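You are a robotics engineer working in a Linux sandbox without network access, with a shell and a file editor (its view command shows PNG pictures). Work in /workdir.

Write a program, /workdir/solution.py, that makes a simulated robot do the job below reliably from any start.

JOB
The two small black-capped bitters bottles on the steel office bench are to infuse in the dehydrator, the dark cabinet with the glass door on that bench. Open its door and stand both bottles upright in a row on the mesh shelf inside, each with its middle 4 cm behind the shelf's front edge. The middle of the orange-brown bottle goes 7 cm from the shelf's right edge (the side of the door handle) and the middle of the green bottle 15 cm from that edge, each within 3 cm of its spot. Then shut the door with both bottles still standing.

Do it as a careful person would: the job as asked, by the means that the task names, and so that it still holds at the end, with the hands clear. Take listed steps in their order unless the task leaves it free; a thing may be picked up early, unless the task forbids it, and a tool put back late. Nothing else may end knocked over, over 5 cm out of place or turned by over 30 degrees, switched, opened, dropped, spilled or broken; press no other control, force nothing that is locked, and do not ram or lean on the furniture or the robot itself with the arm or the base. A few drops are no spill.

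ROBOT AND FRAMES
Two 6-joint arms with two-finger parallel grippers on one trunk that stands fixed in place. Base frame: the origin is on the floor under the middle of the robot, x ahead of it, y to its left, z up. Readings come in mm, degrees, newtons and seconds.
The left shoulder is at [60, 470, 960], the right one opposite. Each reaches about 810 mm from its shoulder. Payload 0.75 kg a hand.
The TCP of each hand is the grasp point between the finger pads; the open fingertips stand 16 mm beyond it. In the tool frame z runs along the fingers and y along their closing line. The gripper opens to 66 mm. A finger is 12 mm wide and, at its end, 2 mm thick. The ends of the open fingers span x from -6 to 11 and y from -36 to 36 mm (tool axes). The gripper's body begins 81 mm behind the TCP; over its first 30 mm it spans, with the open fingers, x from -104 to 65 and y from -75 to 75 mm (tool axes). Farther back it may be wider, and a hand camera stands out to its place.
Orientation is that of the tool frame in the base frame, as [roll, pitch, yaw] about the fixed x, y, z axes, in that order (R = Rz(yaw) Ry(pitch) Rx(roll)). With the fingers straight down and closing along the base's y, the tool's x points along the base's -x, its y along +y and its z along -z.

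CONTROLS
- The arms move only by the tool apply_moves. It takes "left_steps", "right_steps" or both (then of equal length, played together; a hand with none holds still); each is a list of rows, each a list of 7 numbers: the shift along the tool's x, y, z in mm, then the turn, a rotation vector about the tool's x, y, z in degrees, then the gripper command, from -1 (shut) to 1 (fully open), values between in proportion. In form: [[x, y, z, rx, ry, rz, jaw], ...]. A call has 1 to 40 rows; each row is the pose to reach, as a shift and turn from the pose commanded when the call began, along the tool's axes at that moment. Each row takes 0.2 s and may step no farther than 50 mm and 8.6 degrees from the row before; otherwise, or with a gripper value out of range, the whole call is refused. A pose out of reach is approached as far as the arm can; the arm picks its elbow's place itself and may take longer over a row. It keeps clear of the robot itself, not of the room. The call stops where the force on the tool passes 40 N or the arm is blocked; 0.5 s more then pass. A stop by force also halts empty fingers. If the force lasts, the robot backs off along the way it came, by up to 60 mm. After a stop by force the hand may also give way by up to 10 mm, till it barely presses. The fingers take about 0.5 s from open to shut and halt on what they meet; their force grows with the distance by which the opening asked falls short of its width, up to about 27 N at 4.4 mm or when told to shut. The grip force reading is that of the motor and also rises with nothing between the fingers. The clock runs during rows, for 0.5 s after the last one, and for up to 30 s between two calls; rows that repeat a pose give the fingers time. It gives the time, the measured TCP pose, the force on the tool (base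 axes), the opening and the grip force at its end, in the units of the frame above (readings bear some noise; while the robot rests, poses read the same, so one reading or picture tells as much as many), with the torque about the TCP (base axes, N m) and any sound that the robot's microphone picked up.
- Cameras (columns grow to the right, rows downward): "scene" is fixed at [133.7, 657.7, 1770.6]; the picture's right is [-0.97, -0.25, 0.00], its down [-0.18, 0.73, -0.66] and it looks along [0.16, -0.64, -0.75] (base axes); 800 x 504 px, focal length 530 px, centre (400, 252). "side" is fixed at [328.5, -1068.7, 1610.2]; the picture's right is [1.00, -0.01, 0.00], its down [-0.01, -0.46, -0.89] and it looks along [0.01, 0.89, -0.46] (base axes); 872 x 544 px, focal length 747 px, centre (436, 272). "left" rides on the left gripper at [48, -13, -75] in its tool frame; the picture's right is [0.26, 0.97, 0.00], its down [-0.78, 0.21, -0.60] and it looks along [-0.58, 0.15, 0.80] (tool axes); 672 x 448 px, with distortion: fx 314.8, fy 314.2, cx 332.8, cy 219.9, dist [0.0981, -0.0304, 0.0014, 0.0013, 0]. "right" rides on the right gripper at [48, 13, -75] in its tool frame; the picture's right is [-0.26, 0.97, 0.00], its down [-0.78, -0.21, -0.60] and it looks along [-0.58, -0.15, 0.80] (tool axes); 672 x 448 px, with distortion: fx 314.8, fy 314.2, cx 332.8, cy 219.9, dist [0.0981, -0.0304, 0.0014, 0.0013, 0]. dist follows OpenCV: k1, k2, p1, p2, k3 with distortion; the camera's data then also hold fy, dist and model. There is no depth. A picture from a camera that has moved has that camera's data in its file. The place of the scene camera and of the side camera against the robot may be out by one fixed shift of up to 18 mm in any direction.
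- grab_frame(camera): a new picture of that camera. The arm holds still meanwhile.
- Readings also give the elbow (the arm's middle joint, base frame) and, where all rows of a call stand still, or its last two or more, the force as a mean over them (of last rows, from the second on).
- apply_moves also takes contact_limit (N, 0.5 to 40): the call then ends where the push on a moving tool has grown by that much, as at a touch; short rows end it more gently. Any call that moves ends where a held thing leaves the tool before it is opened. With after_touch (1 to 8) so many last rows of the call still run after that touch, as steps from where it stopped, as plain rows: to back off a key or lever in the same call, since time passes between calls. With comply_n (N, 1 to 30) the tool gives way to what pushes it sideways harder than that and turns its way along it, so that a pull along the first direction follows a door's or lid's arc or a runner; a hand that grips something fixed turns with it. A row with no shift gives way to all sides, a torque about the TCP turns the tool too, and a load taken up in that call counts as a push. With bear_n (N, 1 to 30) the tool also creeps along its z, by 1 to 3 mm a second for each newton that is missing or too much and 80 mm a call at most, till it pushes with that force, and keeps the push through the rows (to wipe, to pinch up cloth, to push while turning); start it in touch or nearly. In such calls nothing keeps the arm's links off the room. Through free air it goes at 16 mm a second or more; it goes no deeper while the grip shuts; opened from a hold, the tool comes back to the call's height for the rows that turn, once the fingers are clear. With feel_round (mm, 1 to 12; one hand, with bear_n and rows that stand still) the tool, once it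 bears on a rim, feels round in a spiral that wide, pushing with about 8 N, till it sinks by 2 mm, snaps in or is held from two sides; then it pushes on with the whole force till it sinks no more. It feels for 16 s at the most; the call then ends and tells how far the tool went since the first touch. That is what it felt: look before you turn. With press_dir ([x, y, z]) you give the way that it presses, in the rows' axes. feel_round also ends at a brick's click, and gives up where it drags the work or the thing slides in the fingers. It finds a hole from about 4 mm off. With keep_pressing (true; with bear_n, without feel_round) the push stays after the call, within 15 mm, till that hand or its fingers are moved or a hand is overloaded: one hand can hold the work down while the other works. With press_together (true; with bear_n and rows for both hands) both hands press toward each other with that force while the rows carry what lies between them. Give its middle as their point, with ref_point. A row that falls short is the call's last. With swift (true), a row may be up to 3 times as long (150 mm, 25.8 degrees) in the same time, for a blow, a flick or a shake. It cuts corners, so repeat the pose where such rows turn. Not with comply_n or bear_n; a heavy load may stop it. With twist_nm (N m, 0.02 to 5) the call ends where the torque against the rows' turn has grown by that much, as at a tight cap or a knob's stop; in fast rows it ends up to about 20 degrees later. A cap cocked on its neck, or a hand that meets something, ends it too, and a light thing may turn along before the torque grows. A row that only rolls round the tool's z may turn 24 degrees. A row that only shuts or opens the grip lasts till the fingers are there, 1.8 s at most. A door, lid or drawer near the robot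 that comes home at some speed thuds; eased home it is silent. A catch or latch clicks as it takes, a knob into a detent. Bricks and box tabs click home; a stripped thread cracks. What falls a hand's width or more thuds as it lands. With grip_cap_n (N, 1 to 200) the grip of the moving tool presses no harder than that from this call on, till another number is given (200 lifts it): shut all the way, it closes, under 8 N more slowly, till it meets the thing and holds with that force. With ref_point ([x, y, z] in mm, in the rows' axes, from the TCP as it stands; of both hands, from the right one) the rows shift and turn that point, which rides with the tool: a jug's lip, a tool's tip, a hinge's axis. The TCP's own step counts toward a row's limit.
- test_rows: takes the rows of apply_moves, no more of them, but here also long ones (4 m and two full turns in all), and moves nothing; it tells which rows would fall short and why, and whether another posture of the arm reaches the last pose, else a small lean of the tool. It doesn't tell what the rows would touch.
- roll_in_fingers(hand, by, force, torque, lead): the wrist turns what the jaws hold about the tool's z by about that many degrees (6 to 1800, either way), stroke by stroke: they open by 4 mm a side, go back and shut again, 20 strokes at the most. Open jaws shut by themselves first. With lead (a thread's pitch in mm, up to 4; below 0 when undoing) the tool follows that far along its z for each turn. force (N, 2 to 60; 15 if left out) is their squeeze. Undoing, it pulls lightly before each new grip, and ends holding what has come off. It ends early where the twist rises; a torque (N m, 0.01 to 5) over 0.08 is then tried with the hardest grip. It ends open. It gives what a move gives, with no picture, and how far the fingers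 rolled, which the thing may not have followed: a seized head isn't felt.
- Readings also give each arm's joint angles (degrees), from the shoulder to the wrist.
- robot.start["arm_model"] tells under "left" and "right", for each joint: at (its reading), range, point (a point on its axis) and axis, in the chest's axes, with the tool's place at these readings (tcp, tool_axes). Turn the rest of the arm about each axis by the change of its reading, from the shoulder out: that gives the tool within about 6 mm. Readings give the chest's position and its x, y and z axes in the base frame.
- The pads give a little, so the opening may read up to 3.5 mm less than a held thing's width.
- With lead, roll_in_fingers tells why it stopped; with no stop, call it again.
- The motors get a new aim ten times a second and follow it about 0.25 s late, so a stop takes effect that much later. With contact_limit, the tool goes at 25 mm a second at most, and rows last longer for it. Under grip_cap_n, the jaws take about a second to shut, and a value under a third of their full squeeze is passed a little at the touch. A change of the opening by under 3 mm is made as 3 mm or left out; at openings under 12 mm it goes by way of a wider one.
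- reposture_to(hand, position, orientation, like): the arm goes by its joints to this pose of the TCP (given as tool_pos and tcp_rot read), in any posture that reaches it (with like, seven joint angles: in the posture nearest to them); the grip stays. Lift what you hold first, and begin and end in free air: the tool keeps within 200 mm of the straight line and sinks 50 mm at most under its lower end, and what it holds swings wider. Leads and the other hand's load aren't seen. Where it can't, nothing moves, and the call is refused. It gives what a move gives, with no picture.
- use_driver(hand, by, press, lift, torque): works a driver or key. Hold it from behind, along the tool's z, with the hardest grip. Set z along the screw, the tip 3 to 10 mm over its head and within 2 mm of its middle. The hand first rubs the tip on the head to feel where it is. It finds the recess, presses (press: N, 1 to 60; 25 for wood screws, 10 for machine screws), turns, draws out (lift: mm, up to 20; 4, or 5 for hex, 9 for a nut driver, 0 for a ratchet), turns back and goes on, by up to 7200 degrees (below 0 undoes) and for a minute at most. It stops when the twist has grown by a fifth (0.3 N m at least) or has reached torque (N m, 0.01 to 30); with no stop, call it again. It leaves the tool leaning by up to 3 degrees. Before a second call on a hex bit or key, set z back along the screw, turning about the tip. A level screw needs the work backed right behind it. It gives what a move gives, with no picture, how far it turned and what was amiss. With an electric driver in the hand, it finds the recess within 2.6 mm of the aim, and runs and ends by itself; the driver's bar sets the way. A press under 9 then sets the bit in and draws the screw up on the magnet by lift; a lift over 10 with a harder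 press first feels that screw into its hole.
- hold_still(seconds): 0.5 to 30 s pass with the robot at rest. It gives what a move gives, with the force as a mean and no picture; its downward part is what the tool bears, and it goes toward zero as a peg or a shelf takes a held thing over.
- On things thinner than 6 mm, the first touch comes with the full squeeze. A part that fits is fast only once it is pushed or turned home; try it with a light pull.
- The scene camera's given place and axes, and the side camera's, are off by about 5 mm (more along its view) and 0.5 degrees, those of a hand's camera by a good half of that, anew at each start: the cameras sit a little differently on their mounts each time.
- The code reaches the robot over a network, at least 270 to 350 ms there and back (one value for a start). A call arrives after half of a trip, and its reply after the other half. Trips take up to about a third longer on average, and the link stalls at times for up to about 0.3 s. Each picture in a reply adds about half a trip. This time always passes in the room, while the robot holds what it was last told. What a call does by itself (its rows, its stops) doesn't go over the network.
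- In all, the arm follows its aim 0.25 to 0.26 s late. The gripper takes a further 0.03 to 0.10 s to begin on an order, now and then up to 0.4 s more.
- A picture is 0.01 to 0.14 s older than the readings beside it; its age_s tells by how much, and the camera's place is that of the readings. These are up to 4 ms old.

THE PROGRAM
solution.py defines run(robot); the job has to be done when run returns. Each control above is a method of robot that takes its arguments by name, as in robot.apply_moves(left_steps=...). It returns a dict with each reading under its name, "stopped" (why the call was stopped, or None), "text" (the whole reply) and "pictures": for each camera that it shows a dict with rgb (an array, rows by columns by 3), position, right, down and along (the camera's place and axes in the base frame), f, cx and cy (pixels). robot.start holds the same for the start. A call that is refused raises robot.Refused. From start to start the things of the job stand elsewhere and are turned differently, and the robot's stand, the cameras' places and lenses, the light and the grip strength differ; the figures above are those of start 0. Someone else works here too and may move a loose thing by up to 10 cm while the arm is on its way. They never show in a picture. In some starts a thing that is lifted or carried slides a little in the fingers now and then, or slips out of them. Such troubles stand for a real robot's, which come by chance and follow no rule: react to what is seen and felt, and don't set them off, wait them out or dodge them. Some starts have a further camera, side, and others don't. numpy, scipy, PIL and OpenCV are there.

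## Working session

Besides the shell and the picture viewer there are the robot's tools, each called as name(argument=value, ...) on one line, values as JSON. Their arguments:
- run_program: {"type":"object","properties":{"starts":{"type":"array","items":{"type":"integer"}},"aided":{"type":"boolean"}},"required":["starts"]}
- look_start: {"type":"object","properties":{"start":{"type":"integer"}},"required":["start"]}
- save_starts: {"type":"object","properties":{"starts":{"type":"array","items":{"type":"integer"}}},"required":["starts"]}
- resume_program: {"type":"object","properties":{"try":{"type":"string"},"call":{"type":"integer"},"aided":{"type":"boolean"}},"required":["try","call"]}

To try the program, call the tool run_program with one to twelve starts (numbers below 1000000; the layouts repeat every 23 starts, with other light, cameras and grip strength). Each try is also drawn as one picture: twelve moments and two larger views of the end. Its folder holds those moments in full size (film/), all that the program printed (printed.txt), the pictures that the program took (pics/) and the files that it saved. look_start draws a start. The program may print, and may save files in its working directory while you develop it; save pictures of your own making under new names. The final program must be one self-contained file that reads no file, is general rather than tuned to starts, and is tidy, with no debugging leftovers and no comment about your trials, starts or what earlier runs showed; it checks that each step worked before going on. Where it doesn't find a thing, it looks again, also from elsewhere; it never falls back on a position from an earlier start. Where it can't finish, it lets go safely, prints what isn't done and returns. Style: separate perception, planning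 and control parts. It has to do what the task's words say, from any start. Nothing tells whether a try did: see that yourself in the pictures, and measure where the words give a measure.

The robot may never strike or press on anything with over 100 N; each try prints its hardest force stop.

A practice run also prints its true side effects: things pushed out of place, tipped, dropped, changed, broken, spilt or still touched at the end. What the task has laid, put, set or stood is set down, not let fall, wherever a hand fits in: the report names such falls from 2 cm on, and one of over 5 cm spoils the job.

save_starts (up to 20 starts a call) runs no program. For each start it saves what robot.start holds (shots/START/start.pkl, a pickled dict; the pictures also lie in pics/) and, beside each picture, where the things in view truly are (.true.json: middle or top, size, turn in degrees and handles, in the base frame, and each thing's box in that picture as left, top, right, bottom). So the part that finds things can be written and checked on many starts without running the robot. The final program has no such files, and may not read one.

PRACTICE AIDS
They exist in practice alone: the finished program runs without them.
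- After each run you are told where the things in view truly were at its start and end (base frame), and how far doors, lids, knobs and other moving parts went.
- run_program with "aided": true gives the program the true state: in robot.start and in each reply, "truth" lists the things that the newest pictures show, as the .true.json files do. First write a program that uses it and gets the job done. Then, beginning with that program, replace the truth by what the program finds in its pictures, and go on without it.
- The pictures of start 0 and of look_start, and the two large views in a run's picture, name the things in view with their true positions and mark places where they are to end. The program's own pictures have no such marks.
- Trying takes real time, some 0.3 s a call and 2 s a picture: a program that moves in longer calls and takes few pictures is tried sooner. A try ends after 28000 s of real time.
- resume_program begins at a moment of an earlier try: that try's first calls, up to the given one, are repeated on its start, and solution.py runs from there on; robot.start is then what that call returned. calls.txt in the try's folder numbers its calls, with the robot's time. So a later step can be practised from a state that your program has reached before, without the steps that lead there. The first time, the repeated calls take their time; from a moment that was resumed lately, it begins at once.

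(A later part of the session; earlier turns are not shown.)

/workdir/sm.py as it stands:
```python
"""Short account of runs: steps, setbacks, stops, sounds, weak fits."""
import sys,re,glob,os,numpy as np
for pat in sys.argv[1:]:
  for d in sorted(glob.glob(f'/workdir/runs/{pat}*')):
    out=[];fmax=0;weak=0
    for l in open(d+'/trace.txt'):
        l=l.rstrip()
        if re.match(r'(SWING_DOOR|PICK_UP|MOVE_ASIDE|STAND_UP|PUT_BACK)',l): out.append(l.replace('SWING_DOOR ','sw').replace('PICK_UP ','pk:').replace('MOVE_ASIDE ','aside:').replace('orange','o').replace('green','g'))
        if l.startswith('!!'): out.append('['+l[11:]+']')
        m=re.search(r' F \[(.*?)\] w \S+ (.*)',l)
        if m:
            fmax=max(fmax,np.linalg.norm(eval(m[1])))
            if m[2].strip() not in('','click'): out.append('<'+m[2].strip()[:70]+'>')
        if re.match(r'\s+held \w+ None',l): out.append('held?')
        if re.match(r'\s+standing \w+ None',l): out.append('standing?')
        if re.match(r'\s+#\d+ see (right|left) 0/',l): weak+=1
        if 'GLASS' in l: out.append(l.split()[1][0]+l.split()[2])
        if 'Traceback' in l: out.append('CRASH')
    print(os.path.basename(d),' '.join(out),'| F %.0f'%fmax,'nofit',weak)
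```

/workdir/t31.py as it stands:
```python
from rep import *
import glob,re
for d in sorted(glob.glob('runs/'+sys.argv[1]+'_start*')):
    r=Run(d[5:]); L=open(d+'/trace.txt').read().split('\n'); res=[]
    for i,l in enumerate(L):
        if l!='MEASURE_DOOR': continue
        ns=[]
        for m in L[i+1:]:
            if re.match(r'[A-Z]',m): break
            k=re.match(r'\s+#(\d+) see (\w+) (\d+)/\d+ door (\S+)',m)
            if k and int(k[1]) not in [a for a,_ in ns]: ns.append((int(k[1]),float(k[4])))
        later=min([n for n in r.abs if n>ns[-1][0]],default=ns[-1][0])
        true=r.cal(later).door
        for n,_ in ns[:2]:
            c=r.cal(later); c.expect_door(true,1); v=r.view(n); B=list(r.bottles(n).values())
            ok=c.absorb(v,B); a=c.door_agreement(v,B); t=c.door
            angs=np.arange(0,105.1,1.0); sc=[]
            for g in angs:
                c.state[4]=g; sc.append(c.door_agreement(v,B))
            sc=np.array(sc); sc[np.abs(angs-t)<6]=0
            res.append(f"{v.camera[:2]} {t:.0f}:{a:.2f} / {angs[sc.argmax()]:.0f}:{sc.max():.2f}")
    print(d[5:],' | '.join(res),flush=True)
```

run_program(starts=[3024,3025,3027,3028,3029,3030,3034,3039,3042,3049])

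```text
start 3024: the program ran to its end; ended at 404 s after 181 calls; force stops 0; side effects: none; picture: runs/014_start3024/film.png
truly, at the start (base frame, mm): dehydrator door middle [489.0, -53.0, 1034.0], turned to 0.0 degrees (shut 0.0, open 105.0); orange bitters bottle middle [327.0, -262.0, 972.0], turned 3.0 degrees; celery bitters bottle middle [416.0, -251.0, 972.0], turned -87.0 degrees; dehydrator dry key middle [481.0, -150.0, 1195.0], slid to -0.0 (shut 0.0, open 4.0); tip cup middle [407.0, 444.0, 935.0], turned 170.0 degrees; one-unit coin middle [393.0, 436.0, 905.0], turned -46.0 degrees; two-unit coin middle [407.0, 460.0, 905.0], turned -137.0 degrees; fifty-cent coin middle [421.0, 436.0, 905.0], turned 63.0 degrees; orange slice middle [400.0, 600.0, 903.0], turned 90.0 degrees; orange slice middle [397.0, -20.0, 903.0], turned -114.0 degrees; coin counter switch middle [524.0, 300.0, 985.0], turned to -0.0 degrees (shut 0.0, open 44.0); date label printer print key middle [637.0, 680.0, 1014.0], slid to -0.0 (shut 0.0, open 4.0); dehydrator tray middle [652.0, -50.0, 963.0], slid to 0.0 (shut 0.0, open 220.0)
truly, at the end (base frame, mm): dehydrator door middle [489.0, -53.0, 1034.0], turned to 0.0 degrees (shut 0.0, open 105.0); orange bitters bottle middle [564.0, -137.0, 1036.0], turned 3.0 degrees; celery bitters bottle middle [561.0, -48.0, 1036.0], turned -84.0 degrees; tip cup middle [407.0, 444.0, 935.0], turned 170.0 degrees; one-unit coin middle [393.0, 436.0, 905.0], turned -46.0 degrees; two-unit coin middle [407.0, 460.0, 905.0], turned -137.0 degrees; dehydrator dry key middle [481.0, -150.0, 1195.0], slid to -0.0 (shut 0.0, open 4.0); fifty-cent coin middle [421.0, 436.0, 905.0], turned 63.0 degrees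; orange slice middle [400.0, 600.0, 903.0], turned 90.0 degrees; orange slice middle [397.0, -20.0, 903.0], turned -114.0 degrees; coin counter switch middle [524.0, 300.0, 985.0], turned to -0.0 degrees (shut 0.0, open 44.0); date label printer print key middle [637.0, 680.0, 1014.0], slid to -0.0 (shut 0.0, open 4.0)
truly, parts that move: dehydrator door turns from 0 (shut) to 105 (open) degrees: 0 at the start, 0 to 70.5 on the way, 0 at the end; dehydrator dry key slides from 0 (shut) to 4 (open) mm: -0 at the start, -0 to -0 on the way, -0 at the end; coin counter switch turns from 0 (shut) to 44 (open) degrees: -0 at the start, -0 to -0 on the way, -0 at the end; date label printer print key slides from 0 (shut) to 4 (open) mm: -0 at the start, -0 to -0 on the way, -0 at the end; dehydrator tray slides from 0 (shut) to 220 (open) mm: 0 at the start, 0 to 0 on the way, 0 at the end
The fingers have missed or lost the handle.
Setback: a bottle stands in the door's way.
Setback: the orange bottle is not where it was.
Setback: the green bottle is not where it was.
Done: both bottles stand on their spots and the door is shut.
END {'orange': array([  76.6, -252.9,   64. ]), 'green': array([  73.1, -164.6,   64.2])} calls 181 clock 403.7

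start 3025: the program ran to its end; ended at 302 s after 137 calls; force stops 0; side effects: none; picture: runs/014_start3025/film.png
truly, at the start (base frame, mm): dehydrator door middle [489.0, -53.0, 1034.0], turned to 0.0 degrees (shut 0.0, open 105.0); orange bitters bottle middle [340.0, -276.0, 972.0], turned 90.0 degrees; celery bitters bottle middle [469.0, -291.0, 972.0], turned 85.0 degrees; dehydrator dry key middle [481.0, -150.0, 1195.0], slid to -0.0 (shut 0.0, open 4.0); tip cup middle [407.0, 414.0, 935.0], turned 170.0 degrees; one-unit coin middle [393.0, 406.0, 905.0], turned -46.0 degrees; two-unit coin middle [407.0, 430.0, 905.0], turned -137.0 degrees; fifty-cent coin middle [421.0, 406.0, 905.0], turned 63.0 degrees; orange slice middle [400.0, 600.0, 903.0], turned 90.0 degrees; coin counter switch middle [524.0, 300.0, 985.0], turned to -0.0 degrees (shut 0.0, open 44.0); orange slice middle [397.0, -20.0, 903.0], turned -114.0 degrees; date label printer print key middle [637.0, 680.0, 1014.0], slid to -0.0 (shut 0.0, open 4.0)
truly, at the end (base frame, mm): dehydrator door middle [489.0, -53.0, 1034.0], turned to 0.0 degrees (shut 0.0, open 105.0); orange bitters bottle middle [557.0, -136.0, 1036.0], turned 93.0 degrees; celery bitters bottle middle [557.0, -49.0, 1036.0], turned 92.0 degrees; dehydrator dry key middle [481.0, -150.0, 1195.0], slid to -0.0 (shut 0.0, open 4.0); tip cup middle [407.0, 414.0, 935.0], turned 170.0 degrees; one-unit coin middle [393.0, 406.0, 905.0], turned -46.0 degrees; two-unit coin middle [407.0, 430.0, 905.0], turned -137.0 degrees; fifty-cent coin middle [421.0, 406.0, 905.0], turned 63.0 degrees; orange slice middle [397.0, -20.0, 903.0], turned -114.0 degrees; orange slice middle [400.0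, 600.0, 903.0], turned 90.0 degrees; coin counter switch middle [524.0, 300.0, 985.0], turned to -0.0 degrees (shut 0.0, open 44.0); date label printer print key middle [637.0, 680.0, 1014.0], slid to -0.0 (shut 0.0, open 4.0)
truly, parts that move: dehydrator door turns from 0 (shut) to 105 (open) degrees: 0 at the start, 0 to 69.4 on the way, 0 at the end; dehydrator dry key slides from 0 (shut) to 4 (open) mm: -0 at the start, -0 to -0 on the way, -0 at the end; coin counter switch turns from 0 (shut) to 44 (open) degrees: -0 at the start, -0 to -0 on the way, -0 at the end; date label printer print key slides from 0 (shut) to 4 (open) mm: -0 at the start, -0 to -0 on the way, -0 at the end; dehydrator fan turns from 0 (shut) to 360 (open) degrees: 0 at the start, 0 to 0 on the way, 0 at the end; dehydrator tray slides from 0 (shut) to 220 (open) mm: 0 at the start, 0 to 0 on the way, 0 at the end
The fingers have missed or lost the handle.
Setback: the orange bottle is not where it was.
Setback: the green bottle is not where it was.
Done: both bottles stand on their spots and the door is shut.
END {'orange': array([  68.4, -252.2,   64.7]), 'green': array([  75.8, -163.6,   62.9])} calls 137 clock 301.3

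start 3027: the program ran to its end; ended at 401 s after 193 calls; force stops 0; side effects: none; picture: runs/014_start3027/film.png
truly, at the start (base frame, mm): dehydrator door middle [539.0, -2.0, 1034.0], turned to 0.0 degrees (shut 0.0, open 105.0); orange bitters bottle middle [374.0, -174.0, 972.0], turned 94.0 degrees; celery bitters bottle middle [480.0, -198.0, 972.0], turned 90.0 degrees; dehydrator dry key middle [531.0, -100.0, 1195.0], slid to -0.0 (shut 0.0, open 4.0); orange slice middle [447.0, 30.0, 903.0], turned -114.0 degrees; coin counter switch middle [573.0, 350.0, 985.0], turned to -0.0 degrees (shut 0.0, open 44.0)
truly, at the end (base frame, mm): dehydrator door middle [539.0, -2.0, 1034.0], turned to 0.0 degrees (shut 0.0, open 105.0); orange bitters bottle middle [611.0, -87.0, 1036.0], turned 92.0 degrees; celery bitters bottle middle [612.0, 1.0, 1036.0], turned 92.0 degrees; dehydrator dry key middle [531.0, -100.0, 1195.0], slid to -0.0 (shut 0.0, open 4.0); tip cup middle [457.0, 497.0, 935.0], turned 170.0 degrees; orange slice middle [447.0, 30.0, 903.0], turned -114.0 degrees; orange slice middle [450.0, 650.0, 903.0], turned 90.0 degrees; coin counter switch middle [573.0, 350.0, 985.0], turned to -0.0 degrees (shut 0.0, open 44.0)
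truly, parts that move: dehydrator door turns from 0 (shut) to 105 (open) degrees: 0 at the start, 0 to 63.6 on the way, 0 at the end; dehydrator dry key slides from 0 (shut) to 4 (open) mm: -0 at the start, -0 to -0 on the way, -0 at the end; coin counter switch turns from 0 (shut) to 44 (open) degrees: -0 at the start, -0 to -0 on the way, -0 at the end; dehydrator tray slides from 0 (shut) to 220 (open) mm: 0 at the start, 0 to 0 on the way, 0 at the end
The fingers have missed or lost the handle.
Setback: the orange bottle is not where it was.
Setback: the green bottle is not where it was.
Done: both bottles stand on their spots and the door is shut.
END {'orange': array([  73.7, -253.8,   64.6]), 'green': array([  75. , -165.7,   64.4])} calls 193 clock 400.1

start 3028: the program ran to its end; ended at 317 s after 161 calls; force stops 0; side effects: none; picture: runs/014_start3028/film.png
truly, at the start (base frame, mm): dehydrator door middle [539.0, -53.0, 1034.0], turned to 0.0 degrees (shut 0.0, open 105.0); orange bitters bottle middle [396.0, -228.0, 972.0], turned -176.0 degrees; celery bitters bottle middle [483.0, -259.0, 972.0], turned -174.0 degrees; dehydrator dry key middle [531.0, -150.0, 1195.0], slid to -0.0 (shut 0.0, open 4.0); tip cup middle [457.0, 467.0, 935.0], turned 170.0 degrees; two-unit coin middle [457.0, 483.0, 905.0], turned -137.0 degrees; fifty-cent coin middle [471.0, 459.0, 905.0], turned 63.0 degrees; orange slice middle [450.0, 600.0, 903.0], turned 90.0 degrees; orange slice middle [447.0, -20.0, 903.0], turned -114.0 degrees; coin counter switch middle [574.0, 300.0, 985.0], turned to -0.0 degrees (shut 0.0, open 44.0)
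truly, at the end (base frame, mm): dehydrator door middle [539.0, -53.0, 1034.0], turned to 0.0 degrees (shut 0.0, open 105.0); orange bitters bottle middle [611.0, -136.0, 1036.0], turned -173.0 degrees; celery bitters bottle middle [612.0, -47.0, 1036.0], turned -168.0 degrees; tip cup middle [457.0, 467.0, 935.0], turned 170.0 degrees; dehydrator dry key middle [531.0, -150.0, 1195.0], slid to -0.0 (shut 0.0, open 4.0); two-unit coin middle [457.0, 483.0, 905.0], turned -137.0 degrees; fifty-cent coin middle [471.0, 459.0, 905.0], turned 63.0 degrees; orange slice middle [447.0, -20.0, 903.0], turned -114.0 degrees; orange slice middle [450.0, 600.0, 903.0], turned 90.0 degrees; coin counter switch middle [574.0, 300.0, 985.0], turned to -0.0 degrees (shut 0.0, open 44.0)
truly, parts that move: dehydrator door turns from 0 (shut) to 105 (open) degrees: 0 at the start, 0 to 69.7 on the way, 0 at the end; dehydrator dry key slides from 0 (shut) to 4 (open) mm: -0 at the start, -0 to -0 on the way, -0 at the end; coin counter switch turns from 0 (shut) to 44 (open) degrees: -0 at the start, -0 to -0 on the way, -0 at the end; dehydrator tray slides from 0 (shut) to 220 (open) mm: 0 at the start, 0 to 0 on the way, 0 at the end
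The fingers have missed or lost the handle.
Setback: the orange bottle is not where it was.
Setback: the green bottle is not where it was.
Done: both bottles stand on their spots and the door is shut.
END {'orange': array([  71.3, -251.8,   64.8]), 'green': array([  76.2, -162.8,   63.8])} calls 161 clock 316.0

start 3029: the program ran to its end; ended at 317 s after 143 calls; force stops 0; side effects: none; picture: runs/014_start3029/film.png
truly, at the start (base frame, mm): dehydrator door middle [539.0, -3.0, 1034.0], turned to 0.0 degrees (shut 0.0, open 105.0); orange bitters bottle middle [379.0, -220.0, 972.0], turned 85.0 degrees; celery bitters bottle middle [473.0, -244.0, 972.0], turned 96.0 degrees; dehydrator dry key middle [531.0, -100.0, 1195.0], slid to -0.0 (shut 0.0, open 4.0); orange slice middle [447.0, 30.0, 903.0], turned -114.0 degrees; coin counter switch middle [574.0, 350.0, 985.0], turned to -0.0 degrees (shut 0.0, open 44.0)
truly, at the end (base frame, mm): dehydrator door middle [539.0, -3.0, 1034.0], turned to 0.0 degrees (shut 0.0, open 105.0); orange bitters bottle middle [609.0, -88.0, 1036.0], turned 84.0 degrees; celery bitters bottle middle [611.0, 1.0, 1036.0], turned 101.0 degrees; dehydrator dry key middle [531.0, -100.0, 1195.0], slid to -0.0 (shut 0.0, open 4.0); tip cup middle [457.0, 499.0, 935.0], turned 170.0 degrees; orange slice middle [447.0, 30.0, 903.0], turned -114.0 degrees; orange slice middle [450.0, 650.0, 903.0], turned 90.0 degrees; coin counter switch middle [574.0, 350.0, 985.0], turned to -0.0 degrees (shut 0.0, open 44.0)
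truly, parts that move: dehydrator door turns from 0 (shut) to 105 (open) degrees: 0 at the start, 0 to 68.5 on the way, 0 at the end; dehydrator dry key slides from 0 (shut) to 4 (open) mm: -0 at the start, -0 to -0 on the way, -0 at the end; coin counter switch turns from 0 (shut) to 44 (open) degrees: -0 at the start, -0 to -0 on the way, -0 at the end; dehydrator tray slides from 0 (shut) to 220 (open) mm: 0 at the start, 0 to 0 on the way, 0 at the end
The fingers have missed or lost the handle.
Setback: the orange bottle is not where it was.
Setback: the green bottle is not where it was.
Done: both bottles stand on their spots and the door is shut.
END {'orange': array([  74.5, -253.8,   63.5]), 'green': array([  74.8, -164.8,   63.8])} calls 143 clock 316.6

start 3030: the program ran to its end; ended at 285 s after 137 calls; force stops 0; side effects: none; picture: runs/014_start3030/film.png
truly, at the start (base frame, mm): dehydrator door middle [539.0, -3.0, 1034.0], turned to 0.0 degrees (shut 0.0, open 105.0); orange bitters bottle middle [390.0, -218.0, 972.0], turned 90.0 degrees; celery bitters bottle middle [480.0, -223.0, 972.0], turned 90.0 degrees; dehydrator dry key middle [531.0, -100.0, 1195.0], slid to -0.0 (shut 0.0, open 4.0); tip cup middle [457.0, 472.0, 935.0], turned 170.0 degrees; two-unit coin middle [457.0, 488.0, 905.0], turned -137.0 degrees; fifty-cent coin middle [471.0, 464.0, 905.0], turned 63.0 degrees; orange slice middle [450.0, 650.0, 903.0], turned 90.0 degrees; coin counter switch middle [574.0, 350.0, 985.0], turned to -0.0 degrees (shut 0.0, open 44.0); orange slice middle [447.0, 30.0, 903.0], turned -114.0 degrees
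truly, at the end (base frame, mm): dehydrator door middle [539.0, -3.0, 1034.0], turned to 0.0 degrees (shut 0.0, open 105.0); orange bitters bottle middle [611.0, -88.0, 1036.0], turned 89.0 degrees; celery bitters bottle middle [609.0, 3.0, 1036.0], turned 92.0 degrees; dehydrator dry key middle [531.0, -100.0, 1195.0], slid to -0.0 (shut 0.0, open 4.0); tip cup middle [457.0, 472.0, 935.0], turned 170.0 degrees; two-unit coin middle [457.0, 488.0, 905.0], turned -137.0 degrees; fifty-cent coin middle [471.0, 464.0, 905.0], turned 63.0 degrees; orange slice middle [447.0, 30.0, 903.0], turned -114.0 degrees; orange slice middle [450.0, 650.0, 903.0], turned 90.0 degrees; coin counter switch middle [574.0, 350.0, 985.0], turned to -0.0 degrees (shut 0.0, open 44.0)
truly, parts that move: dehydrator door turns from 0 (shut) to 105 (open) degrees: 0 at the start, 0 to 64.3 on the way, 0 at the end; dehydrator dry key slides from 0 (shut) to 4 (open) mm: -0 at the start, -0 to -0 on the way, -0 at the end; coin counter switch turns from 0 (shut) to 44 (open) degrees: -0 at the start, -0 to -0 on the way, -0 at the end; dehydrator tray slides from 0 (shut) to 220 (open) mm: 0 at the start, 0 to 0 on the way, 0 at the end
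The fingers have missed or lost the handle.
Setback: the orange bottle is not where it was.
Setback: the green bottle is not where it was.
Done: both bottles stand on their spots and the door is shut.
END {'orange': array([  73.7, -254. ,   64.5]), 'green': array([  72.2, -164.5,   64.6])} calls 137 clock 284.4

start 3034: the program ran to its end; ended at 307 s after 152 calls; force stops 0; side effects: none; picture: runs/014_start3034/film.png
truly, at the start (base frame, mm): dehydrator door middle [489.0, -53.0, 1034.0], turned to 0.0 degrees (shut 0.0, open 105.0); orange bitters bottle middle [346.0, -275.0, 972.0], turned -1.0 degrees; celery bitters bottle middle [430.0, -261.0, 972.0], turned 90.0 degrees; dehydrator dry key middle [481.0, -150.0, 1195.0], slid to -0.0 (shut 0.0, open 4.0); tip cup middle [407.0, 434.0, 935.0], turned 170.0 degrees; one-unit coin middle [393.0, 426.0, 905.0], turned -46.0 degrees; two-unit coin middle [407.0, 450.0, 905.0], turned -137.0 degrees; fifty-cent coin middle [421.0, 426.0, 905.0], turned 63.0 degrees; orange slice middle [400.0, 600.0, 903.0], turned 90.0 degrees; coin counter switch middle [524.0, 300.0, 985.0], turned to -0.0 degrees (shut 0.0, open 44.0); orange slice middle [397.0, -20.0, 903.0], turned -114.0 degrees; date label printer print key middle [637.0, 680.0, 1014.0], slid to -0.0 (shut 0.0, open 4.0)
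truly, at the end (base frame, mm): dehydrator door middle [489.0, -53.0, 1034.0], turned to 0.0 degrees (shut 0.0, open 105.0); orange bitters bottle middle [566.0, -138.0, 1036.0], turned -1.0 degrees; celery bitters bottle middle [558.0, -48.0, 1036.0], turned 96.0 degrees; tip cup middle [407.0, 434.0, 935.0], turned 170.0 degrees; one-unit coin middle [393.0, 426.0, 905.0], turned -46.0 degrees; two-unit coin middle [407.0, 450.0, 905.0], turned -137.0 degrees; dehydrator dry key middle [481.0, -150.0, 1195.0], slid to -0.0 (shut 0.0, open 4.0); fifty-cent coin middle [421.0, 426.0, 905.0], turned 63.0 degrees; orange slice middle [400.0, 600.0, 903.0], turned 90.0 degrees; orange slice middle [397.0, -20.0, 903.0], turned -114.0 degrees; coin counter switch middle [524.0, 300.0, 985.0], turned to -0.0 degrees (shut 0.0, open 44.0); date label printer print key middle [637.0, 680.0, 1014.0], slid to -0.0 (shut 0.0, open 4.0)
truly, parts that move: dehydrator door turns from 0 (shut) to 105 (open) degrees: 0 at the start, 0 to 69 on the way, 0 at the end; dehydrator dry key slides from 0 (shut) to 4 (open) mm: -0 at the start, -0 to -0 on the way, -0 at the end; coin counter switch turns from 0 (shut) to 44 (open) degrees: -0 at the start, -0 to -0 on the way, -0 at the end; date label printer print key slides from 0 (shut) to 4 (open) mm: -0 at the start, -0 to -0 on the way, -0 at the end; dehydrator tray slides from 0 (shut) to 220 (open) mm: 0 at the start, 0 to 0 on the way, -0 at the end
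The fingers have missed or lost the handle.
Setback: the orange bottle is not where it was.
Setback: the orange bottle has slid in the fingers.
Setback: the green bottle is not where it was.
Done: both bottles stand on their spots and the door is shut.
END {'orange': array([  78.9, -253.3,   64. ]), 'green': array([  68.9, -164.4,   64.7])} calls 152 clock 306.5

start 3039: the program ran to its end; ended at 289 s after 137 calls; force stops 0; side effects: none; picture: runs/014_start3039/film.png
truly, at the start (base frame, mm): dehydrator door middle [539.0, -3.0, 1034.0], turned to 0.0 degrees (shut 0.0, open 105.0); orange bitters bottle middle [381.0, -253.0, 972.0], turned 177.0 degrees; celery bitters bottle middle [499.0, -218.0, 972.0], turned 85.0 degrees; dehydrator dry key middle [531.0, -100.0, 1195.0], slid to -0.0 (shut 0.0, open 4.0); tip cup middle [457.0, 468.0, 935.0], turned 170.0 degrees; two-unit coin middle [457.0, 484.0, 905.0], turned -137.0 degrees; fifty-cent coin middle [471.0, 460.0, 905.0], turned 63.0 degrees; orange slice middle [450.0, 650.0, 903.0], turned 90.0 degrees; coin counter switch middle [574.0, 350.0, 985.0], turned to -0.0 degrees (shut 0.0, open 44.0); orange slice middle [447.0, 30.0, 903.0], turned -114.0 degrees
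truly, at the end (base frame, mm): dehydrator door middle [539.0, -3.0, 1034.0], turned to 0.0 degrees (shut 0.0, open 105.0); orange bitters bottle middle [610.0, -88.0, 1036.0], turned 174.0 degrees; celery bitters bottle middle [610.0, 1.0, 1036.0], turned 88.0 degrees; tip cup middle [457.0, 468.0, 935.0], turned 170.0 degrees; dehydrator dry key middle [531.0, -100.0, 1195.0], slid to -0.0 (shut 0.0, open 4.0); two-unit coin middle [457.0, 484.0, 905.0], turned -137.0 degrees; fifty-cent coin middle [471.0, 460.0, 905.0], turned 63.0 degrees; orange slice middle [447.0, 30.0, 903.0], turned -114.0 degrees; orange slice middle [450.0, 650.0, 903.0], turned 90.0 degrees; coin counter switch middle [574.0, 350.0, 985.0], turned to -0.0 degrees (shut 0.0, open 44.0)
truly, parts that move: dehydrator door turns from 0 (shut) to 105 (open) degrees: 0 at the start, 0 to 70 on the way, 0 at the end; dehydrator dry key slides from 0 (shut) to 4 (open) mm: -0 at the start, -0 to -0 on the way, -0 at the end; coin counter switch turns from 0 (shut) to 44 (open) degrees: -0 at the start, -0 to -0 on the way, -0 at the end; dehydrator tray slides from 0 (shut) to 220 (open) mm: 0 at the start, 0 to 0.1 on the way, 0.1 at the end
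The fingers have missed or lost the handle.
Setback: the orange bottle is not where it was.
Setback: the green bottle is not where it was.
Done: both bottles stand on their spots and the door is shut.
END {'orange': array([  74.3, -253.8,   64.1]), 'green': array([  74. , -165.5,   63.9])} calls 137 clock 288.4

start 3042: the program ran to its end; ended at 462 s after 214 calls; force stops 1, the hardest at 40 N; side effects: none; picture: runs/014_start3042/film.png
truly, at the start (base frame, mm): dehydrator door middle [521.0, -171.0, 1034.0], turned to 0.0 degrees (shut 0.0, open 105.0); orange bitters bottle middle [283.0, -175.0, 972.0], turned 141.0 degrees; celery bitters bottle middle [357.0, -284.0, 972.0], turned -141.0 degrees; dehydrator dry key middle [446.0, -234.0, 1195.0], slid to -0.0 (shut 0.0, open 4.0); orange slice middle [479.0, -83.0, 903.0], turned -159.0 degrees
truly, at the end (base frame, mm): dehydrator door middle [521.0, -171.0, 1034.0], turned to -0.0 degrees (shut 0.0, open 105.0); orange bitters bottle middle [509.0, -280.0, 1036.0], turned 114.0 degrees; celery bitters bottle middle [573.0, -219.0, 1036.0], turned -143.0 degrees; dehydrator dry key middle [446.0, -234.0, 1195.0], slid to -0.0 (shut 0.0, open 4.0); orange slice middle [479.0, -83.0, 903.0], turned -159.0 degrees
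truly, parts that move: dehydrator door turns from 0 (shut) to 105 (open) degrees: 0 at the start, 0 to 66.1 on the way, -0 at the end; dehydrator dry key slides from 0 (shut) to 4 (open) mm: -0 at the start, -0 to -0 on the way, -0 at the end; dehydrator tray slides from 0 (shut) to 220 (open) mm: 0 at the start, 0 to 0 on the way, 0 at the end; coin counter switch turns from 0 (shut) to 44 (open) degrees: -0 at the start, -0 to -0 on the way, -0 at the end; dehydrator fan turns from 0 (shut) to 360 (open) degrees: 0 at the start, 0 to 0 on the way, 0 at the end
The fingers have missed or lost the handle.
Setback: the door is not open far enough.
Setback: the right arm was stopped: stopped in row 5 (right hand): the force on the tool passed its limit at 40 N (the readings are from after the stop); the commanded pose is now the measured one.
Setback: the green bottle is not where it was.
Done: both bottles stand on their spots and the door is shut.
END {'orange': array([  71.7, -254.2,   64.1]), 'green': array([  73.7, -166.2,   63.9])} calls 214 clock 461.2

start 3049: the program ran to its end; ended at 378 s after 166 calls; force stops 0; side effects: none; picture: runs/014_start3049/film.png
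truly, at the start (base frame, mm): dehydrator door middle [489.0, 147.0, 1034.0], turned to 0.0 degrees (shut 0.0, open 105.0); orange bitters bottle middle [332.0, -49.0, 972.0], turned 176.0 degrees; celery bitters bottle middle [448.0, -55.0, 972.0], turned 91.0 degrees; dehydrator dry key middle [481.0, 50.0, 1195.0], slid to -0.0 (shut 0.0, open 4.0); orange slice middle [397.0, 180.0, 903.0], turned -114.0 degrees; coin counter switch middle [524.0, 500.0, 985.0], turned to -0.0 degrees (shut 0.0, open 44.0); dehydrator tray middle [652.0, 150.0, 963.0], slid to 0.0 (shut 0.0, open 220.0)
truly, at the end (base frame, mm): dehydrator door middle [489.0, 147.0, 1034.0], turned to -0.0 degrees (shut 0.0, open 105.0); orange bitters bottle middle [556.0, 63.0, 1036.0], turned 174.0 degrees; celery bitters bottle middle [559.0, 153.0, 1036.0], turned 110.0 degrees; dehydrator dry key middle [481.0, 50.0, 1195.0], slid to -0.0 (shut 0.0, open 4.0); orange slice middle [397.0, 180.0, 903.0], turned -114.0 degrees
truly, parts that move: dehydrator door turns from 0 (shut) to 105 (open) degrees: 0 at the start, 0 to 100.8 on the way, -0 at the end; dehydrator dry key slides from 0 (shut) to 4 (open) mm: -0 at the start, -0 to -0 on the way, -0 at the end; coin counter switch turns from 0 (shut) to 44 (open) degrees: -0 at the start, -0 to -0 on the way, -0 at the end; dehydrator tray slides from 0 (shut) to 220 (open) mm: 0 at the start, 0 to 0 on the way, 0 at the end; dehydrator fan turns from 0 (shut) to 360 (open) degrees: 0 at the start, 0 to 0 on the way, 0 at the end
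The fingers have missed or lost the handle.
Setback: the orange bottle is not where it was.
Setback: the green bottle is not where it was.
Done: both bottles stand on their spots and the door is shut.
END {'orange': array([  66.9, -252.6,   64.7]), 'green': array([  72.8, -163. ,   63.9])} calls 166 clock 377.2
```

```bash
cd /workdir; python sm.py 014 | cut -c1-330; python t31.py 014; echo; grep -B22 -A3 "SETBACK a bottle stands" runs/014_start3024/trace.txt | grep -v miss | cut -c1-170; echo; grep -B22 -A12 "stopped in row" runs/014_start3042/trace.txt | grep -v miss | cut -c1-200
```

```text
014_start3024 sw70 sw70 [a bottle stands in the door's way] aside:g pk:g sw70 pk:o standing? [the orange bottle is not where it was] pk:o pk:g standing? [the green bottle is not where it was] pk:g sw0 o0.82 g0.55 | F 13 nofit 23
014_start3025 sw70 sw70 pk:o standing? [the orange bottle is not where it was] pk:o pk:g standing? [the green bottle is not where it was] pk:g sw0 o0.83 g0.53 | F 10 nofit 24
014_start3027 aside:o pk:o aside:g pk:g sw65 <stopped in row 6 (right hand): the held thing left the tool; the comma> sw65 pk:o standing? [the orange bottle is not where it was] pk:o pk:g standing? [the green bottle is not where it was] pk:g sw0 o0.62 g0.47 | F 6 nofit 22
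014_start3028 aside:o pk:o sw70 sw70 pk:o standing? [the orange bottle is not where it was] pk:o pk:g standing? [the green bottle is not where it was] pk:g sw0 o0.83 g0.38 | F 12 nofit 28
014_start3029 sw70 sw70 pk:o standing? [the orange bottle is not where it was] pk:o pk:g standing? [the green bottle is not where it was] pk:g sw0 o0.62 g0.6 | F 5 nofit 21
014_start3030 sw65 sw65 pk:o standing? [the orange bottle is not where it was] pk:o pk:g standing? [the green bottle is not where it was] pk:g sw0 o0.37 g0.26 | F 14 nofit 14
014_start3034 sw70 sw70 pk:o standing? [the orange bottle is not where it was] pk:o [the orange bottle has slid in the fingers] PUT_BACK pk:o pk:g standing? [the green bottle is not where it was] pk:g sw0 o0.81 g0.57 | F 12 nofit 29
014_start3039 sw70 sw70 pk:o standing? [the orange bottle is not where it was] pk:o pk:g standing? [the green bottle is not where it was] pk:g sw0 o0.67 g0.51 | F 16 nofit 21
014_start3042 aside:o pk:o aside:g pk:g sw65 sw65 [the door is not open far enough] sw65 pk:o <stopped in row 5 (right hand): the force on the tool passed its limit > [the right arm was stopped: stopped in row 5 (right hand): the force on the tool passed its limit at 40 N (the readings are from after the stop); the commanded pos
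014_start3049 aside:g pk:g sw100 sw100 pk:o standing? [the orange bottle is not where it was] pk:o pk:g standing? [the green bottle is not where it was] pk:g sw0 o0.82 g0.35 | F 30 nofit 21
014_start3024 
014_start3025 
014_start3027 
014_start3028 
014_start3029 
014_start3030 
014_start3034 
014_start3039 
014_start3042 
014_start3049 

  #28 t=79 r n=10 way [-348.1  -79.4  175.9   10.    23.9] lag [-0.03, -3.14, -0.6, 0.33, 0.03, -0.07] trim [-0.1  1.   0.4  0.1 -0.3 -0.1] F [0.8, 0.7, -7.1] w 27.9  
  #29 see scene 234/392 door 69.3
MEASURE_DOOR 30.5
  #30 t=86 r n=18 way [-227.9 -401.5  293.9   50.    43.7] lag [0.61, -0.39, -1.28, -0.83, 0.55, 0.62] trim [-0.2  0.6  0.5  0.3 -0.4 -0.1] F [-0.5, 2.8, -8.2] w 27.9  
  #31 jaw 66 -> 66.0 way [-227.5 -402.2  294.3   49.9   43.7]  
  #32 see right 196/318 door 32.9 [ 0.8  0.3 -0.2] [-0.1  0.3 -0.4 -0.8 -0.5  6.9]
SWING_DOOR 70
  #33 jaw 28 -> 27.9 way [-227.3 -402.4  295.1   49.7   43.7]  
  #34 t=98 r n=18 way [-241.1 -211.3  169.7  -29.5   14. ] lag [-0.58, -0.7, -0.11, 0.39, 0.11, -0.03] trim [ 0.3  1.2  0.3 -0.3 -0.1  0.3] F [-0.4, -5.7, 2.5] w 27.9  
  #35 see right 0/29 door 32.9 [0. 0. 0.] [-0.1  0.3 -0.4 -0.8 -0.5  6.9]
  #36 t=100 r n=5 way [-224.1 -221.1  161.1  -30.1   14.5] lag [-0.4, -2.68, 0.19, 0.15, -0.39, -0.25] trim [ 0.   1.   0.1  0.2 -0.1  0.2] F [-0.4, 19.0, -0.8] w 27.9  
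  #37 t=102 r n=3 way [-222.8 -222.1  162.1  -30.1   14.7] lag [-0.2, -2.38, 0.09, 0.05, -0.19, -0.29] trim [-0.1  0.7  0.1  0.2 -0.3  0.1] F [0.7, 14.7, -1.4] w 27.9  
  #38 t=104 r n=7 way [-187.9 -241.7  153.7  -29.8   14.9] lag [-0.06, -2.06, 0.05, -0.26, 0.14, 0.23] trim [-0.1  0.4  0.1  0.3 -0.4 -0.1] F [1.5, 17.6, -1.3] w 27.9  
  #39 see scene 207/279 door 32.8
    spot scene orange False False
    spot scene green False (array([ -68.2, -367.3,   -0.3]), array([0., 0., 1.]))
!! SETBACK a bottle stands in the door's way
LET_GO
  #40 t=108 r n=9 way [-230.6 -217.6  170.8  -29.6   15.2] lag [0.0, 0.16, -0.66, 0.07, 0.43, -0.49] trim [-0.1  0.4  0.   0.4 -0.2  0. ] F [0.6, -16.2, -1.5] w 27.9  

  #90 t=194 l n=1 way [-286.9 -100.7  155.4  -64.4   14.8] lag [-0.1, -1.59, -0.28, -0.21, -0.05, 0.0] trim [ 0.1  0.9  0.4 -0.7  0.3  0.2] F [-2.6, 0.2, -1.0] w 6.5  
  #91 jaw 28 -> 28.3 way [-287.2 -100.8  155.5  -64.5   14.8]  
  #92 t=199 l n=10 way [-311.2  -47.7  166.2  -64.4   14.9] lag [0.11, -2.76, -0.67, -0.03, 0.34, -0.08] trim [ 0.1  0.9  0.4 -0.7  0.3  0.2] F [1.3, -2.2, -8.2] w 28.3  
MEASURE_DOOR 65.4658828589198
  #93 t=206 l n=19 way [-364.1 -260.7  248.2   19.9   45.1] lag [0.15, -0.57, -1.21, 0.21, -0.31, -0.21] trim [ 0.1  0.5  0.3 -0.7  0.4  0.2] F [1.9, 14.8, -8.8] w 28.3  
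  #94 jaw 66 -> 65.9 way [-364.1 -260.9  249.4   20.1   45.2]  
  #95 see left 205/297 door 64.4 [-0.1 -0.3  0.3] [ 0.  -0.4 -0.1  0.4  2.3  2.2]
LOCATE ('orange', 'green')
  #96 see scene 159/320 door 64.5
    spot scene orange False (array([-150.4, -366.4,   -0.1]), array([0., 0., 1.]))
    spot scene green False (array([ -32.7, -389.3,   -0.2]), array([0., 0., 1.]))
FAULT belief orange [-110.4 -296.4   -0.1]
SHELVE orange
PICK_UP orange
PARK left
  #97 t=215 l n=21 way [-613.   113.   274.1   42.1   91.2] lag [-0.13, 0.1, -0.64, 0.7, 0.31, -0.05] trim [ 0.3  0.6  0.1 -0.8  0.2  0.1] F [-8.9, -0.8, -10.8] w 65.9  
  #98 jaw 66 -> 65.9 way [  46.6 -545.1  273.6   48.3   88.7]  
  #99 t=223 r n=22 way [-180.2 -315.2  152.9   15.   -11.6] lag [-0.04, 1.6, -0.12, 2.13, -1.06, 2.5] trim [ 0.   0.7 -0.1 -0.2  0.1 -0.1] F [-5.6, -18.0, 23.4] w 65.9  
  #100 t=225 r n=5 way [-180.4 -315.3  152.3   14.7  -11.9] lag [-0.0, 1.4, 0.72, 2.67, -1.56, 3.5] trim [0. 0. 0. 0. 0. 0.] F [0.7, -0.3, 1.0] w 65.9 stopped in row 5 (right hand): the force on the t
!! SETBACK the right arm was stopped: stopped in row 5 (right hand): the force on the tool passed its limit at 40 N (the readings are from after the stop); the commanded pose is now the measured one
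LET_GO
  #101 t=228 r n=9 way [-225.6 -329.5  159.5   14.9  -11.5] lag [0.19, 0.84, -0.95, 0.18, 0.29, -0.63] trim [0. 0. 0. 0. 0. 0.] F [0.6, -16.6, 1.6] w 65.9  
LOCATE ('orange', 'green')
  #102 see scene 161/320 door 64.5
    spot scene orange False (array([-161.3, -330.3,   -0.2]), array([0., 0., 1.]))
    spot scene green False (array([ -32.6, -389.4,   -0.2]), array([0., 0., 1.]))
  #103 t=236 r n=19 way [-120.5 -539.8  252.3  100.    33.9] lag [21.94, -0.72, -0.15, -9.7, -14.54, 12.82] trim [ 0.   0.8 -0.2  0.1  0.  -0.3] F [3.7, -0.5, 7.5] w 65.9  
  #104 see right 122/217 door 64.6 [ 0.1 -0.7 -1.7] [ 0.9  0.  -0.2  1.  -0.7 -2.6]
    spot right orange False (array([-161.1, -327.1,    0.4]), array([0., 0., 1.]))
SHELVE orange
```

```bash
cd /workdir; sed -i "s/if l!='MEASURE_DOOR': continue/if not l.startswith('MEASURE_DOOR'): continue/" t31.py; python t31.py 014;  grep -A12 "FAULT short" runs/014_start3025/trace.txt runs/014_start3029/trace.txt | grep -v miss | cut -c1-170 | head -30; grep -c "FAULT short" runs/014*/trace.txt
```

```text
014_start3024 ri 33:0.53 / 0:0.25 | ri 70:0.48 / 4:0.20 | ri 0:0.82 / 57:0.29 | ri 0:0.81 / 51:0.22
014_start3025 ri 0:0.83 / 11:0.21 | ri 69:0.52 / 1:0.23 | ri 0:0.82 / 49:0.26 | ri 0:0.82 / 48:0.26
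014_start3027 ri -0:0.80 / 48:0.44 | ri 64:0.40 / 39:0.28 | sc 63:0.49 / 6:0.20 | ri -0:0.80 / 37:0.26 | ri -0:0.81 / 46:0.27
014_start3028 ri 0:0.78 / 19:0.31 | ri 70:0.57 / 40:0.26 | ri 0:0.81 / 11:0.25 | ri 0:0.81 / 11:0.26
014_start3029 ri 29:0.50 / 55:0.31 | ri 68:0.44 / 3:0.19 | ri 0:0.76 / 20:0.25 | ri 0:0.79 / 27:0.25
014_start3030 ri 0:0.80 / 28:0.46 | ri 64:0.47 / 1:0.20 | ri -0:0.79 / 28:0.43 | ri -0:0.78 / 28:0.45
014_start3034 ri 0:0.83 / 51:0.29 | ri 69:0.55 / 1:0.20 | ri 0:0.82 / 22:0.21 | ri 0:0.83 / 26:0.26
014_start3039 ri 0:0.78 / 37:0.29 | ri 69:0.56 / 40:0.24 | ri -0:0.80 / 25:0.24 | ri 0:0.80 / 46:0.30
014_start3042 ri -0:0.72 / 21:0.39 | ri 49:0.48 / 94:0.34 | le 64:0.51 / 3:0.52 | sc 21:0.58 / 34:0.21 | ri -0:0.69 / 25:0.33 | ri -0:0.67 / 21:0.28
014_start3049 le -0:0.73 / 34:0.29 | le 101:0.55 / 2:0.26 | le 0:0.74 / 41:0.23 | le 0:0.73 / 45:0.26
runs/014_start3025/trace.txt:FAULT short of the handle
runs/014_start3025/trace.txt-  #12 t=38 r n=4 way [ -54.  -304.9  162.3   -5.1   14.9] lag [-0.07, -0.48, -0.91, -0.26, -0.11, -0.37] trim [-0.2  1.1  0.3 -0.  -0.4  0.3]
runs/014_start3025/trace.txt-  #13 see scene 164/246 door 0.0
runs/014_start3025/trace.txt-    spot scene orange False False
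runs/014_start3025/trace.txt-    spot scene green False (array([ -15.4, -406.5,   -0. ]), array([0., 0., 1.]))
runs/014_start3025/trace.txt-  #14 jaw 0 -> 0.0 way [ -54.8 -303.2  162.    -5.    15. ]  
runs/014_start3025/trace.txt-  #15 t=42 r n=1 way [ -54.5 -302.7  161.8   -5.1   15. ] lag [0.0, -1.55, -0.33, -0.19, 0.06, -0.2] trim [-0.2  1.2  0.3  0.1 -0.4  0.1] F [
runs/014_start3025/trace.txt-  #16 jaw 28 -> 27.9 way [ -54.6 -302.9  162.6   -5.1   15. ]  
runs/014_start3025/trace.txt-  #17 t=46 r n=10 way [-110.9 -297.1  174.3   -5.1   15.5] lag [0.42, -2.45, 0.06, -0.24, 0.72, -0.19] trim [-0.2  1.2  0.3  0.1 -0.4  0.1] F
runs/014_start3025/trace.txt-  #18 see scene 162/253 door 0.4
runs/014_start3025/trace.txt-MEASURE_DOOR 0.0
runs/014_start3024/trace.txt:0
runs/014_start3025/trace.txt:1
runs/014_start3027/trace.txt:1
runs/014_start3028/trace.txt:1
runs/014_start3029/trace.txt:0
runs/014_start3030/trace.txt:1
runs/014_start3034/trace.txt:1
runs/014_start3039/trace.txt:1
runs/014_start3042/trace.txt:1
runs/014_start3049/trace.txt:1
```

```bash
cd /workdir && cat build.sh && sh build.sh final && wc -l solution.py && awk 'length>120' solution.py | wc -l && python -m pyflakes solution.py 2>&1 | head; grep -n -i -E "debug|trial|start ?[0-9]|truth|open\(|pickle|_FAULTS|_NOSIDE|imwrite" solution.py | head -20
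```

```text
cd /workdir
if [ "$1" = final ]; then cat src/[0-8]_*.py > solution.py; else cat src/[0-9]_*.py > solution.py; fi
python -m py_compile solution.py && wc -l solution.py
2035 solution.py
2035 solution.py
0
python3.13: No module named pyflakes
783:        trial = deepcopy(self)
786:            trial.state[self.DOOR] = angle
787:            return sum(trial.door_agreement(view, bottles) ** 2 for view in views)
793:        trial = deepcopy(self)
794:        trial.expect_door(angle, 3)
796:        if not trial.absorb(view, bottles) or trial.door_agreement(view, bottles) < enough:
799:            self.state, self.covariance = trial.state, trial.covariance
800:        self.expect_door(trial.door, 0.4)
1653:            trial = deepcopy(self.calibration)
1655:            self.fits[camera] = max(former, (trial.absorb(view, self.obstacles()), trial), key=lambda fit: fit[0])
```

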